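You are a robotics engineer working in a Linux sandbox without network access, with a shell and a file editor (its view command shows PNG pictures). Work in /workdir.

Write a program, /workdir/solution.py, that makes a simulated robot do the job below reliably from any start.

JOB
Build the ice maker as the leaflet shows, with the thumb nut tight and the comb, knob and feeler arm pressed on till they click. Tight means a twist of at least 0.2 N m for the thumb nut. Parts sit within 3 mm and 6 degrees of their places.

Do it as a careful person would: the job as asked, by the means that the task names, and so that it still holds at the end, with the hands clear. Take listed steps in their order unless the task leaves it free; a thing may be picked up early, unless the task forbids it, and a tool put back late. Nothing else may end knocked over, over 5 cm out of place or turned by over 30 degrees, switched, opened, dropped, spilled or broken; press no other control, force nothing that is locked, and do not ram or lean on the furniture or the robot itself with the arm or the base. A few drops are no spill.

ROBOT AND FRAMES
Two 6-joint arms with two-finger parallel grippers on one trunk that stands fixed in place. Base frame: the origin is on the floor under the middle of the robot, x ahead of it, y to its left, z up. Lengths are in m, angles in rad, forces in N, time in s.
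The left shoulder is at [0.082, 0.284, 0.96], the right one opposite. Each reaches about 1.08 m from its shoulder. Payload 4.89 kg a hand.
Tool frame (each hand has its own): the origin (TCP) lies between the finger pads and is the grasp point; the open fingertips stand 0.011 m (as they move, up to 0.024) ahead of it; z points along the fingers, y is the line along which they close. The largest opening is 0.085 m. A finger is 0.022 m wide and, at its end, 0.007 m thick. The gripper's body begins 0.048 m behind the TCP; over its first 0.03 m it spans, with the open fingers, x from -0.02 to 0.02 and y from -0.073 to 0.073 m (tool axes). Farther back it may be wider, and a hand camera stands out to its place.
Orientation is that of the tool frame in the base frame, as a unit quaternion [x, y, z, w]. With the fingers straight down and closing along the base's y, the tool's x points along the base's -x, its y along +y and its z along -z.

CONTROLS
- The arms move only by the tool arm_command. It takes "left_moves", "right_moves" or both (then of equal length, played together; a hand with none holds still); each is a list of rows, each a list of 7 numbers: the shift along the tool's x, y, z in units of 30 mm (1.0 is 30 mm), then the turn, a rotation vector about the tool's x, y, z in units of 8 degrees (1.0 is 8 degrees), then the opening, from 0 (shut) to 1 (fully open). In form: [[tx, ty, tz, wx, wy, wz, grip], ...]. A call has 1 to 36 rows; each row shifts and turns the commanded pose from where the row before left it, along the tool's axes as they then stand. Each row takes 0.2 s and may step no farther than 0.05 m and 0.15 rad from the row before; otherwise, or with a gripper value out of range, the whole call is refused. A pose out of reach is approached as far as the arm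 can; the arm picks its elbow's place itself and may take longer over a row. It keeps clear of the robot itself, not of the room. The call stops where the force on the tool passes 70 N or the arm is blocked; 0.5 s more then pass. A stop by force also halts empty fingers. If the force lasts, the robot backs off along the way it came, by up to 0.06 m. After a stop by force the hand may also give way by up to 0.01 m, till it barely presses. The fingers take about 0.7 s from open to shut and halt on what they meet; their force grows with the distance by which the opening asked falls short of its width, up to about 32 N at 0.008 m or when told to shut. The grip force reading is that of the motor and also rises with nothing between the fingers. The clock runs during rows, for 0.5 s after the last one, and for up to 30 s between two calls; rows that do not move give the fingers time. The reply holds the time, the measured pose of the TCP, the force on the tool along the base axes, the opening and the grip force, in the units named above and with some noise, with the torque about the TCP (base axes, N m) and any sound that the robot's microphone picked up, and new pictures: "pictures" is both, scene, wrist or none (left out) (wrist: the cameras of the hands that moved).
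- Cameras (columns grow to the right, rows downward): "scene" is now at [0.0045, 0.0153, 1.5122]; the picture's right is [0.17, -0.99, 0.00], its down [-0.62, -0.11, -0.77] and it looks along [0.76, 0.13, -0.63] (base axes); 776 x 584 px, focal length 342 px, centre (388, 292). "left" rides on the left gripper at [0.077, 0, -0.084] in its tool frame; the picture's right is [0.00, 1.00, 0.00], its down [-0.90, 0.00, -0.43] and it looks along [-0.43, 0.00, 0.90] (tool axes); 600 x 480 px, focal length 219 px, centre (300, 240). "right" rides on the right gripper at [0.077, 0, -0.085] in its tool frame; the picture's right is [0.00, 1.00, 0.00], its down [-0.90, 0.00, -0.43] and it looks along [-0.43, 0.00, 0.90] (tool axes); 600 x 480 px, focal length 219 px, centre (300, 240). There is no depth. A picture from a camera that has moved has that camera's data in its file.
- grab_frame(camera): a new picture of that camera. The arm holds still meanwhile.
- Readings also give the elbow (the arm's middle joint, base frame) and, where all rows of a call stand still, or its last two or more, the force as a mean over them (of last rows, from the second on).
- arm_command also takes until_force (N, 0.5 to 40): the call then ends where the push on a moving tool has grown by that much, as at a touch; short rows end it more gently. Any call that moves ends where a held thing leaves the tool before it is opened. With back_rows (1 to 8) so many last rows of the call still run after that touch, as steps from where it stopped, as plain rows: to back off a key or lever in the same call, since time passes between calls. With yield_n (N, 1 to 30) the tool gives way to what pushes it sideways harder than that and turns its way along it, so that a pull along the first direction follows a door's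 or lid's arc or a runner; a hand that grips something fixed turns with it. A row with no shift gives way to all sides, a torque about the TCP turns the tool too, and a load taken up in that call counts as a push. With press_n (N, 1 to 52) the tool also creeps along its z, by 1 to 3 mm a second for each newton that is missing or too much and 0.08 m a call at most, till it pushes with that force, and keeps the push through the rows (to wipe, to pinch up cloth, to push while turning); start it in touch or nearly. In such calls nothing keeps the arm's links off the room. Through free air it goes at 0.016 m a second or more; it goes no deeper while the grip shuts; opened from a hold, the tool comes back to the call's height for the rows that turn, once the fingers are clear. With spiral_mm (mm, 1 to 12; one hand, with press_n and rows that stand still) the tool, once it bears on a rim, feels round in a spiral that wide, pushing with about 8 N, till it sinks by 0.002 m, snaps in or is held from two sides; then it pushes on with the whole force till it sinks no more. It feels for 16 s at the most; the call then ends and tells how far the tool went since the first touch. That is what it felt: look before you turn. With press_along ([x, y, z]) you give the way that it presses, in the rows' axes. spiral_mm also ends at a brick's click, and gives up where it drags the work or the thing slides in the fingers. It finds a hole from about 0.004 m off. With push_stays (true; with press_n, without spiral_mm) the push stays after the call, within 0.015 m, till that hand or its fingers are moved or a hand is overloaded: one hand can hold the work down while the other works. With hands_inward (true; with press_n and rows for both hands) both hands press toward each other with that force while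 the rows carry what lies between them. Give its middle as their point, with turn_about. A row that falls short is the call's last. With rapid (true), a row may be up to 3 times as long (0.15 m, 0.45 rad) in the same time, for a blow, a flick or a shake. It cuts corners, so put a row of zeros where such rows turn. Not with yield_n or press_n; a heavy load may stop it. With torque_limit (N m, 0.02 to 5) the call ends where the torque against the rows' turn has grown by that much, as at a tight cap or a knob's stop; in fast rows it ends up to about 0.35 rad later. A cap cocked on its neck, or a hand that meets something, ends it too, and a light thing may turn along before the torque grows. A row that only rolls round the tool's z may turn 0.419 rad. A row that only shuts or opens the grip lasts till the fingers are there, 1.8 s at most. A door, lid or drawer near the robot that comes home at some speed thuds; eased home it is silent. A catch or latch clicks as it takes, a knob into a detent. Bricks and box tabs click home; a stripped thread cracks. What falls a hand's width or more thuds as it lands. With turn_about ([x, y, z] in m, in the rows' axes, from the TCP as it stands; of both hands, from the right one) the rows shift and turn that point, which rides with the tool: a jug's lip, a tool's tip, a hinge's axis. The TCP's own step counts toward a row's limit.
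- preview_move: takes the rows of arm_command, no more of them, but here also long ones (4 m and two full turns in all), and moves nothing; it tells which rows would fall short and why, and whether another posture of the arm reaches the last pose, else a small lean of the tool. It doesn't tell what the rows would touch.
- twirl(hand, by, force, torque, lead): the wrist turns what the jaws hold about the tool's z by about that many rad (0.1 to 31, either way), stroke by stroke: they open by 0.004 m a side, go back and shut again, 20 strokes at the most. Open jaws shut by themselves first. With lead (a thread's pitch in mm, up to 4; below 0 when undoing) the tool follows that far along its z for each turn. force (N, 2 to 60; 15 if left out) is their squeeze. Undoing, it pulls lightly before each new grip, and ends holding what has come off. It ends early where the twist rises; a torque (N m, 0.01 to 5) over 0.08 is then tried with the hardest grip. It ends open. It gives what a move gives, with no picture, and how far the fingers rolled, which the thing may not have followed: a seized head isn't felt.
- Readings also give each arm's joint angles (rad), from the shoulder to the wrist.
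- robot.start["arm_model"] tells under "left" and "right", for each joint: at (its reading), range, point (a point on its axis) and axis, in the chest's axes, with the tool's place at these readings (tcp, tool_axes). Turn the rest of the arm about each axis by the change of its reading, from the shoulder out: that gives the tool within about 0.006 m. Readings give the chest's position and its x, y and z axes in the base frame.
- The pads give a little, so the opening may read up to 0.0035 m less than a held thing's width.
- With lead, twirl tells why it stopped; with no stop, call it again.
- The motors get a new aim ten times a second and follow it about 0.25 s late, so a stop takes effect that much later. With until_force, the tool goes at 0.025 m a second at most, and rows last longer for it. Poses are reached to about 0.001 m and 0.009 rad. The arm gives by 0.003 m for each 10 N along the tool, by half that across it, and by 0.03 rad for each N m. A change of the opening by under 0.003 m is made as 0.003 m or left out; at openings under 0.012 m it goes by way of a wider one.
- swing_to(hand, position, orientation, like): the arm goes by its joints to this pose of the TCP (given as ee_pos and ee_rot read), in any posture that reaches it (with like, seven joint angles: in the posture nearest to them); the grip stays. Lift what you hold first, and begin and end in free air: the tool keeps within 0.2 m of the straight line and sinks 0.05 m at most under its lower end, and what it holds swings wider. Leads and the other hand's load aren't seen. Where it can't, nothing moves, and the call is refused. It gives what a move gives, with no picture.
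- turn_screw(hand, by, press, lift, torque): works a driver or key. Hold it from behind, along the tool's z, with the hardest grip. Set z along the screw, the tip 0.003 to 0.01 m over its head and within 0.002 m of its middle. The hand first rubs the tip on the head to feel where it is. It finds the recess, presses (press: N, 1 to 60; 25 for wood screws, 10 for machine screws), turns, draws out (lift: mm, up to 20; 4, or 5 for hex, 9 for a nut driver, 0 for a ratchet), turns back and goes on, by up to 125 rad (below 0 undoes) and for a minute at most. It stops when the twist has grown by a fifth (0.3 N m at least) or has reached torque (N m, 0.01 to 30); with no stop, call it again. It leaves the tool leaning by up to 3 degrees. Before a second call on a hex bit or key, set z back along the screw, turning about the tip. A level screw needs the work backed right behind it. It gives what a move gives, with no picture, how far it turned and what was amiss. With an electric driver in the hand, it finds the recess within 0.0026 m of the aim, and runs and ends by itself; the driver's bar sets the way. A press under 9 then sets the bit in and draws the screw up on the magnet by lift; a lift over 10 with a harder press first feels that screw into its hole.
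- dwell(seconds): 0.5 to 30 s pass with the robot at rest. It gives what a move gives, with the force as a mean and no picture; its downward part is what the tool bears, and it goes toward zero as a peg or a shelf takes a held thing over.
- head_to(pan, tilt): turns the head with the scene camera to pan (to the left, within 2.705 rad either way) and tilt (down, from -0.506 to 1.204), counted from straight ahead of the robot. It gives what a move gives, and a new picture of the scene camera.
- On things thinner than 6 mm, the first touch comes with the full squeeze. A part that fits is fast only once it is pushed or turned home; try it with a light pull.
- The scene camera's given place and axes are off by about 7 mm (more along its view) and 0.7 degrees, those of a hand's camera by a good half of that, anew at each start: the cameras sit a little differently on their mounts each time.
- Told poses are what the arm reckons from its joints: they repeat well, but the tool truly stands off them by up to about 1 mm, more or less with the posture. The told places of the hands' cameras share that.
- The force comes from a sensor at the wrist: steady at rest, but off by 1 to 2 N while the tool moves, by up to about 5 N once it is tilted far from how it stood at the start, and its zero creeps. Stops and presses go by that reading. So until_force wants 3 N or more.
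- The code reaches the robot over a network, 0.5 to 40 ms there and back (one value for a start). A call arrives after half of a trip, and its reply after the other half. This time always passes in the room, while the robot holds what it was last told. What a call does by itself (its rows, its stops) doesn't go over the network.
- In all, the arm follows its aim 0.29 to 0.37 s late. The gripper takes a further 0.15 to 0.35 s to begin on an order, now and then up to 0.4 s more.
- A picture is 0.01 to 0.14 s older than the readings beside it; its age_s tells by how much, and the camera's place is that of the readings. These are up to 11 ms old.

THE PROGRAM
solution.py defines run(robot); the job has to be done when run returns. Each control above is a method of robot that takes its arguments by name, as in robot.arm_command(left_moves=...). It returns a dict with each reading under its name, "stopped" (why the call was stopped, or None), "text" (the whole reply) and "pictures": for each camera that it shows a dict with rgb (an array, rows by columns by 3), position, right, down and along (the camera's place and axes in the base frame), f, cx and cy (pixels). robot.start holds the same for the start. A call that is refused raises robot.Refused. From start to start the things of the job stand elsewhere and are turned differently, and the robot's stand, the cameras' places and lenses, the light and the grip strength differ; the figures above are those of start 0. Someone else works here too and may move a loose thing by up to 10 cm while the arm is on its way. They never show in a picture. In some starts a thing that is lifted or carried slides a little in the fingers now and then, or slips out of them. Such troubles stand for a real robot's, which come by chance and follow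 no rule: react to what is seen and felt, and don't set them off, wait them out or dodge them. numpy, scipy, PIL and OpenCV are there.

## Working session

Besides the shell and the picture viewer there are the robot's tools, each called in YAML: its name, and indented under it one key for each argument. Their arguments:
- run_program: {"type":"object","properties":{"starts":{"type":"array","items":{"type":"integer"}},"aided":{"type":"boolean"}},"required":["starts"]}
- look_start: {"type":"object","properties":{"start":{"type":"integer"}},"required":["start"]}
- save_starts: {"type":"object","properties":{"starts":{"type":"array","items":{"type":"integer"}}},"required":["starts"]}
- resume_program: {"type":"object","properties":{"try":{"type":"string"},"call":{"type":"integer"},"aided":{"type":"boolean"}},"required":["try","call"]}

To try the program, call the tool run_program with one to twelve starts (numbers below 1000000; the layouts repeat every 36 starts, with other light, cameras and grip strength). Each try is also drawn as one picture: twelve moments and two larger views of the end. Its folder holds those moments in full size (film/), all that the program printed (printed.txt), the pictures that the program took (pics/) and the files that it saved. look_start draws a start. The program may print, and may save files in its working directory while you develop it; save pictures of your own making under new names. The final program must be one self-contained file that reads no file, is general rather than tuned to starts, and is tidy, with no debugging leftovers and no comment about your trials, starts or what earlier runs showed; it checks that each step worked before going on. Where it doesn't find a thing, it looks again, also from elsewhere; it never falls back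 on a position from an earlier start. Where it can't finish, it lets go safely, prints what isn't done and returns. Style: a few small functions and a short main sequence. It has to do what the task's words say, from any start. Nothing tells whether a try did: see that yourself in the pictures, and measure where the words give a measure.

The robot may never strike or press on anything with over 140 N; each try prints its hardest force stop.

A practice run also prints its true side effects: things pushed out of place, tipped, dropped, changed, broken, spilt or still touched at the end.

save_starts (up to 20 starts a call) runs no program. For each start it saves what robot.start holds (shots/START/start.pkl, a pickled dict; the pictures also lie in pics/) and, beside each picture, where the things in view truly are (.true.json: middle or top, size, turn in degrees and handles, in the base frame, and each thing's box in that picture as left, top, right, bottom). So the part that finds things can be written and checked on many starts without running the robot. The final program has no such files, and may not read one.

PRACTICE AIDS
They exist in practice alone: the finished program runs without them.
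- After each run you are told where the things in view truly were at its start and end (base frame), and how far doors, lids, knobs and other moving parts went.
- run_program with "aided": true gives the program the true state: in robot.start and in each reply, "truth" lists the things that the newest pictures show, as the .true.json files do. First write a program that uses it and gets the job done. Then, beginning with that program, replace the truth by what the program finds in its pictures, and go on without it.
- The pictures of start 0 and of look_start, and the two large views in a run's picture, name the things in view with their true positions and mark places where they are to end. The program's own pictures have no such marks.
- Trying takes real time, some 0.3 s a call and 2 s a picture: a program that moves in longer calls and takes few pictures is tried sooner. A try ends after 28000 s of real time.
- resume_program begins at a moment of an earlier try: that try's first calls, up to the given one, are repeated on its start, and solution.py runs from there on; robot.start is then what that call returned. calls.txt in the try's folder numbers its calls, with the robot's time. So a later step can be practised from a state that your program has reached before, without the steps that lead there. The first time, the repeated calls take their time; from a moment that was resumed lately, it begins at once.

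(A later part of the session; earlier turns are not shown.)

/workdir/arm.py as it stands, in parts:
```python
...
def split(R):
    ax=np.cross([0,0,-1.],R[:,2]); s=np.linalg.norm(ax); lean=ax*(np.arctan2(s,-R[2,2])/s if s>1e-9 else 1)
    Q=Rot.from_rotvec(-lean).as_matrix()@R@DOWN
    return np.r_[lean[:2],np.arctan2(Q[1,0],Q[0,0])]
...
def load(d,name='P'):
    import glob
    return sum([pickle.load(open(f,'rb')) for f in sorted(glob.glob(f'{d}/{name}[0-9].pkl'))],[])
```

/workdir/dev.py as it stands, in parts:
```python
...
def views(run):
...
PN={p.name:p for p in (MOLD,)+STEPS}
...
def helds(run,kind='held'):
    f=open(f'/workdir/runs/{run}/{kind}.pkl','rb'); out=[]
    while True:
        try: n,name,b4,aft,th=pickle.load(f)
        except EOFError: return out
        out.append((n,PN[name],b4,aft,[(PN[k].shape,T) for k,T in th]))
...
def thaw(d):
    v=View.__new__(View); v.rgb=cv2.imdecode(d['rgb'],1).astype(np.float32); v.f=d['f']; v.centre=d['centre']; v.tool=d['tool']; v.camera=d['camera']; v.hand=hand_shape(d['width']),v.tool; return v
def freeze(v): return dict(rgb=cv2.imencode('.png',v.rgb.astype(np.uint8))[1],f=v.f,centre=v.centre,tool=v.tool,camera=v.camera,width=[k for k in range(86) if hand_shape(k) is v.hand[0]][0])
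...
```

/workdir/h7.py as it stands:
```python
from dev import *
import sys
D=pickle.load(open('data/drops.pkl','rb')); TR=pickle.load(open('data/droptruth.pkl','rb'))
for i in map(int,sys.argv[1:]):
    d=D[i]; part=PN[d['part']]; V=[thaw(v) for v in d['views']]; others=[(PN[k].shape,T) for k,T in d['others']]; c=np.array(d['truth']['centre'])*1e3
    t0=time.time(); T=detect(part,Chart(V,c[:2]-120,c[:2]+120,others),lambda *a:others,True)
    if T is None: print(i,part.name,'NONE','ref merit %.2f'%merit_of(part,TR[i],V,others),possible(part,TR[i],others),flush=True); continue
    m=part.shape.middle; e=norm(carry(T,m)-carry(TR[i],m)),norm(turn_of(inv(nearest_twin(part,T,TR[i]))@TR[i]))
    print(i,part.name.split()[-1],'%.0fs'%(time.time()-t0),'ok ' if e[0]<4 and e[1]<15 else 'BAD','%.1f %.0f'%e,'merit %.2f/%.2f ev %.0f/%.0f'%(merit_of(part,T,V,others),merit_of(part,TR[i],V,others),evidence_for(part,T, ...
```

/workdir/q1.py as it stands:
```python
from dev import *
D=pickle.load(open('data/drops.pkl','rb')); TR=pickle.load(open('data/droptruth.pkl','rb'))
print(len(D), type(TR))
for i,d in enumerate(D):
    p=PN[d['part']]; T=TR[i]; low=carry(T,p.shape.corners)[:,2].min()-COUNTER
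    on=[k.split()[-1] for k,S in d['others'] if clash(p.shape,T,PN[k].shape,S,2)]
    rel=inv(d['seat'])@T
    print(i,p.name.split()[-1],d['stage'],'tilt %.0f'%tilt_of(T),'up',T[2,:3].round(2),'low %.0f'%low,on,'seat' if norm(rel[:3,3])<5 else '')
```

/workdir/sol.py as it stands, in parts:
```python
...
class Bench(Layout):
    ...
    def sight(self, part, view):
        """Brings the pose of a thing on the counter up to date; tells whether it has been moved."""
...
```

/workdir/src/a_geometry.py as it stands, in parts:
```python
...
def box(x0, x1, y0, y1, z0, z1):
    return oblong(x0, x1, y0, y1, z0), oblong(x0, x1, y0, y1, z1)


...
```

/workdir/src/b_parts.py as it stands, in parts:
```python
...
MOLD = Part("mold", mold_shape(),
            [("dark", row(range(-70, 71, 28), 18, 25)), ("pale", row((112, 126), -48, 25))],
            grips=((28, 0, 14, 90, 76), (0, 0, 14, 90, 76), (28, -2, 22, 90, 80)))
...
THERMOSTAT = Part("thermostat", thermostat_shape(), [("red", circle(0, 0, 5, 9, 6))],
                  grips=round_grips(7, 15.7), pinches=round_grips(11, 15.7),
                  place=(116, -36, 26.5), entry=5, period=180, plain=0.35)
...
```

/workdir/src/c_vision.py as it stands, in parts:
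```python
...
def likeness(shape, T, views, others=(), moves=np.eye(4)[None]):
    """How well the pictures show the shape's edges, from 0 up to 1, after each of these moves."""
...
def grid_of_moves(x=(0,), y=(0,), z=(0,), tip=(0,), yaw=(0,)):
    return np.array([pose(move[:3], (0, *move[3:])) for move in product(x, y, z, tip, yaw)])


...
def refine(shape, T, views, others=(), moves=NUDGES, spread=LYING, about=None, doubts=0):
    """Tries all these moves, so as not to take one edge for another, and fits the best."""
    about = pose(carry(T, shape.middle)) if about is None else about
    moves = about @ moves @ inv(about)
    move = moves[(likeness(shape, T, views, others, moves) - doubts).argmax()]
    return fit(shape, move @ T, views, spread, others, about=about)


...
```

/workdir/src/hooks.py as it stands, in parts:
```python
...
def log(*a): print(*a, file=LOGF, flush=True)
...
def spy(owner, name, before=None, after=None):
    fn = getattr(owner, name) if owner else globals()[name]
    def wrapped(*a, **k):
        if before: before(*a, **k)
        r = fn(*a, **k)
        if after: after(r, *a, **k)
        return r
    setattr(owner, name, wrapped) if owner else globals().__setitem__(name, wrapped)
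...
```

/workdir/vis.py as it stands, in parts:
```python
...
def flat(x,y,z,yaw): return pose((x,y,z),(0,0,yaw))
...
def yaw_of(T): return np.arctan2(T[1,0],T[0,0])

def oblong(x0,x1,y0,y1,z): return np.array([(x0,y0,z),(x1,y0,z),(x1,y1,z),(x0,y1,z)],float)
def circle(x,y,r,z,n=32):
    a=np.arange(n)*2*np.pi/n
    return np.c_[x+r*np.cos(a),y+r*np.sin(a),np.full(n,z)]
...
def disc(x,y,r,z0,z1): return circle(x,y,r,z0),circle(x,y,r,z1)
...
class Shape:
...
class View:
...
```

run_program:
  starts: [104,105]

```text
start 104: the program ran to its end; ended at 680 s after 273 calls; force stops 0; side effects: none; picture: runs/023_start104/film.png
truly, at the start (base frame, m): ejector rake middle [0.704, 0.252, 0.9], turned 102.0 degrees; fill cup middle [0.88, 0.163, 0.908], turned 155.0 degrees; mold thermostat middle [0.709, 0.12, 0.893], turned 109.0 degrees; drive module middle [0.809, -0.228, 0.91], turned 73.0 degrees; head cover middle [0.753, -0.394, 0.905], turned -112.0 degrees; stripper comb middle [0.71, 0.396, 0.893], turned -15.0 degrees; thumb nut middle [0.885, -0.211, 0.893], turned 63.0 degrees; size knob middle [0.666, -0.184, 0.892], turned 28.0 degrees; feeler arm middle [0.679, -0.02, 0.894], turned 132.0 degrees
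truly, at the end (base frame, m): ejector rake middle [0.838, -0.022, 0.934], turned -92.0 degrees; fill cup middle [0.842, 0.079, 0.928], turned -92.0 degrees; mold thermostat middle [0.798, -0.13, 0.919], turned 84.0 degrees; drive module middle [0.839, -0.13, 0.936], turned -92.0 degrees; head cover middle [0.834, -0.131, 0.931], turned -92.0 degrees; stripper comb middle [0.812, -0.015, 0.922], turned -92.0 degrees; thumb nut middle [0.872, -0.133, 0.96], turned 91.0 degrees; size knob middle [0.826, -0.134, 0.959], turned 33.0 degrees; feeler arm middle [0.77, -0.043, 0.92], turned -92.0 degrees; bread roll middle [0.92, 0.41, 0.908]
truly, parts that move: sandwich press switch turns from -7 (shut) to 7 (open) degrees: -7 at the start, -7 to -7 on the way, -7 at the end; relay drawer slides from 0 (shut) to 110 (open) mm: 0 at the start, 0 to 0 on the way, 0 at the end; door switch drawer slides from 0 (shut) to 110 (open) mm: 0 at the start, 0 to 0 on the way, 0 at the end; union drawer slides from 0 (shut) to 110 (open) mm: 0 at the start, 0 to 0 on the way, 0 at the end
Trouble: the thermostat is not where it was.

start 105: the program ran to its end; ended at 916 s after 400 calls; force stops 0; side effects: none; picture: runs/023_start105/film.png
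truly, at the start (base frame, m): ejector rake middle [0.718, 0.139, 0.9], turned -105.0 degrees; fill cup middle [0.87, 0.133, 0.908], turned -80.0 degrees; mold thermostat middle [0.857, 0.192, 0.893], turned 45.0 degrees; drive module middle [0.89, -0.262, 0.91], turned 16.0 degrees; head cover middle [0.835, -0.397, 0.905], turned -65.0 degrees; stripper comb middle [0.8, 0.151, 0.893], turned 80.0 degrees; thumb nut middle [0.821, -0.297, 0.893], turned -153.0 degrees; size knob middle [0.796, -0.249, 0.892], turned 18.0 degrees; feeler arm middle [0.719, -0.114, 0.894], turned 59.0 degrees
truly, at the end (base frame, m): ejector rake middle [0.845, -0.059, 0.934], turned -91.0 degrees; fill cup middle [0.847, 0.042, 0.928], turned -91.0 degrees; mold thermostat middle [0.807, -0.168, 0.919], turned 86.0 degrees; head cover middle [0.843, -0.168, 0.931], turned -91.0 degrees; stripper comb middle [0.819, -0.052, 0.922], turned -91.0 degrees; thumb nut middle [0.881, -0.169, 0.96], turned -173.0 degrees; size knob middle [0.836, -0.172, 0.959], turned -8.0 degrees; feeler arm middle [0.778, -0.082, 0.92], turned -91.0 degrees
truly, parts that move: sandwich press switch turns from -7 (shut) to 7 (open) degrees: -7 at the start, -7 to -7 on the way, -7 at the end; sandwich press plate turns from 0 (shut) to 100 (open) degrees: -0 at the start, -0 to -0 on the way, -0 at the end; relay drawer slides from 0 (shut) to 110 (open) mm: 0 at the start, 0 to 0 on the way, 0 at the end; door switch drawer slides from 0 (shut) to 110 (open) mm: 0 at the start, 0 to 0 on the way, 0 at the end; union drawer slides from 0 (shut) to 110 (open) mm: 0 at the start, 0 to 0 on the way, 0 at the end
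Trouble: the thermostat is not seen in its place.
Trouble: the thermostat was not gripped properly.
Trouble: the thermostat is not where it was.
```

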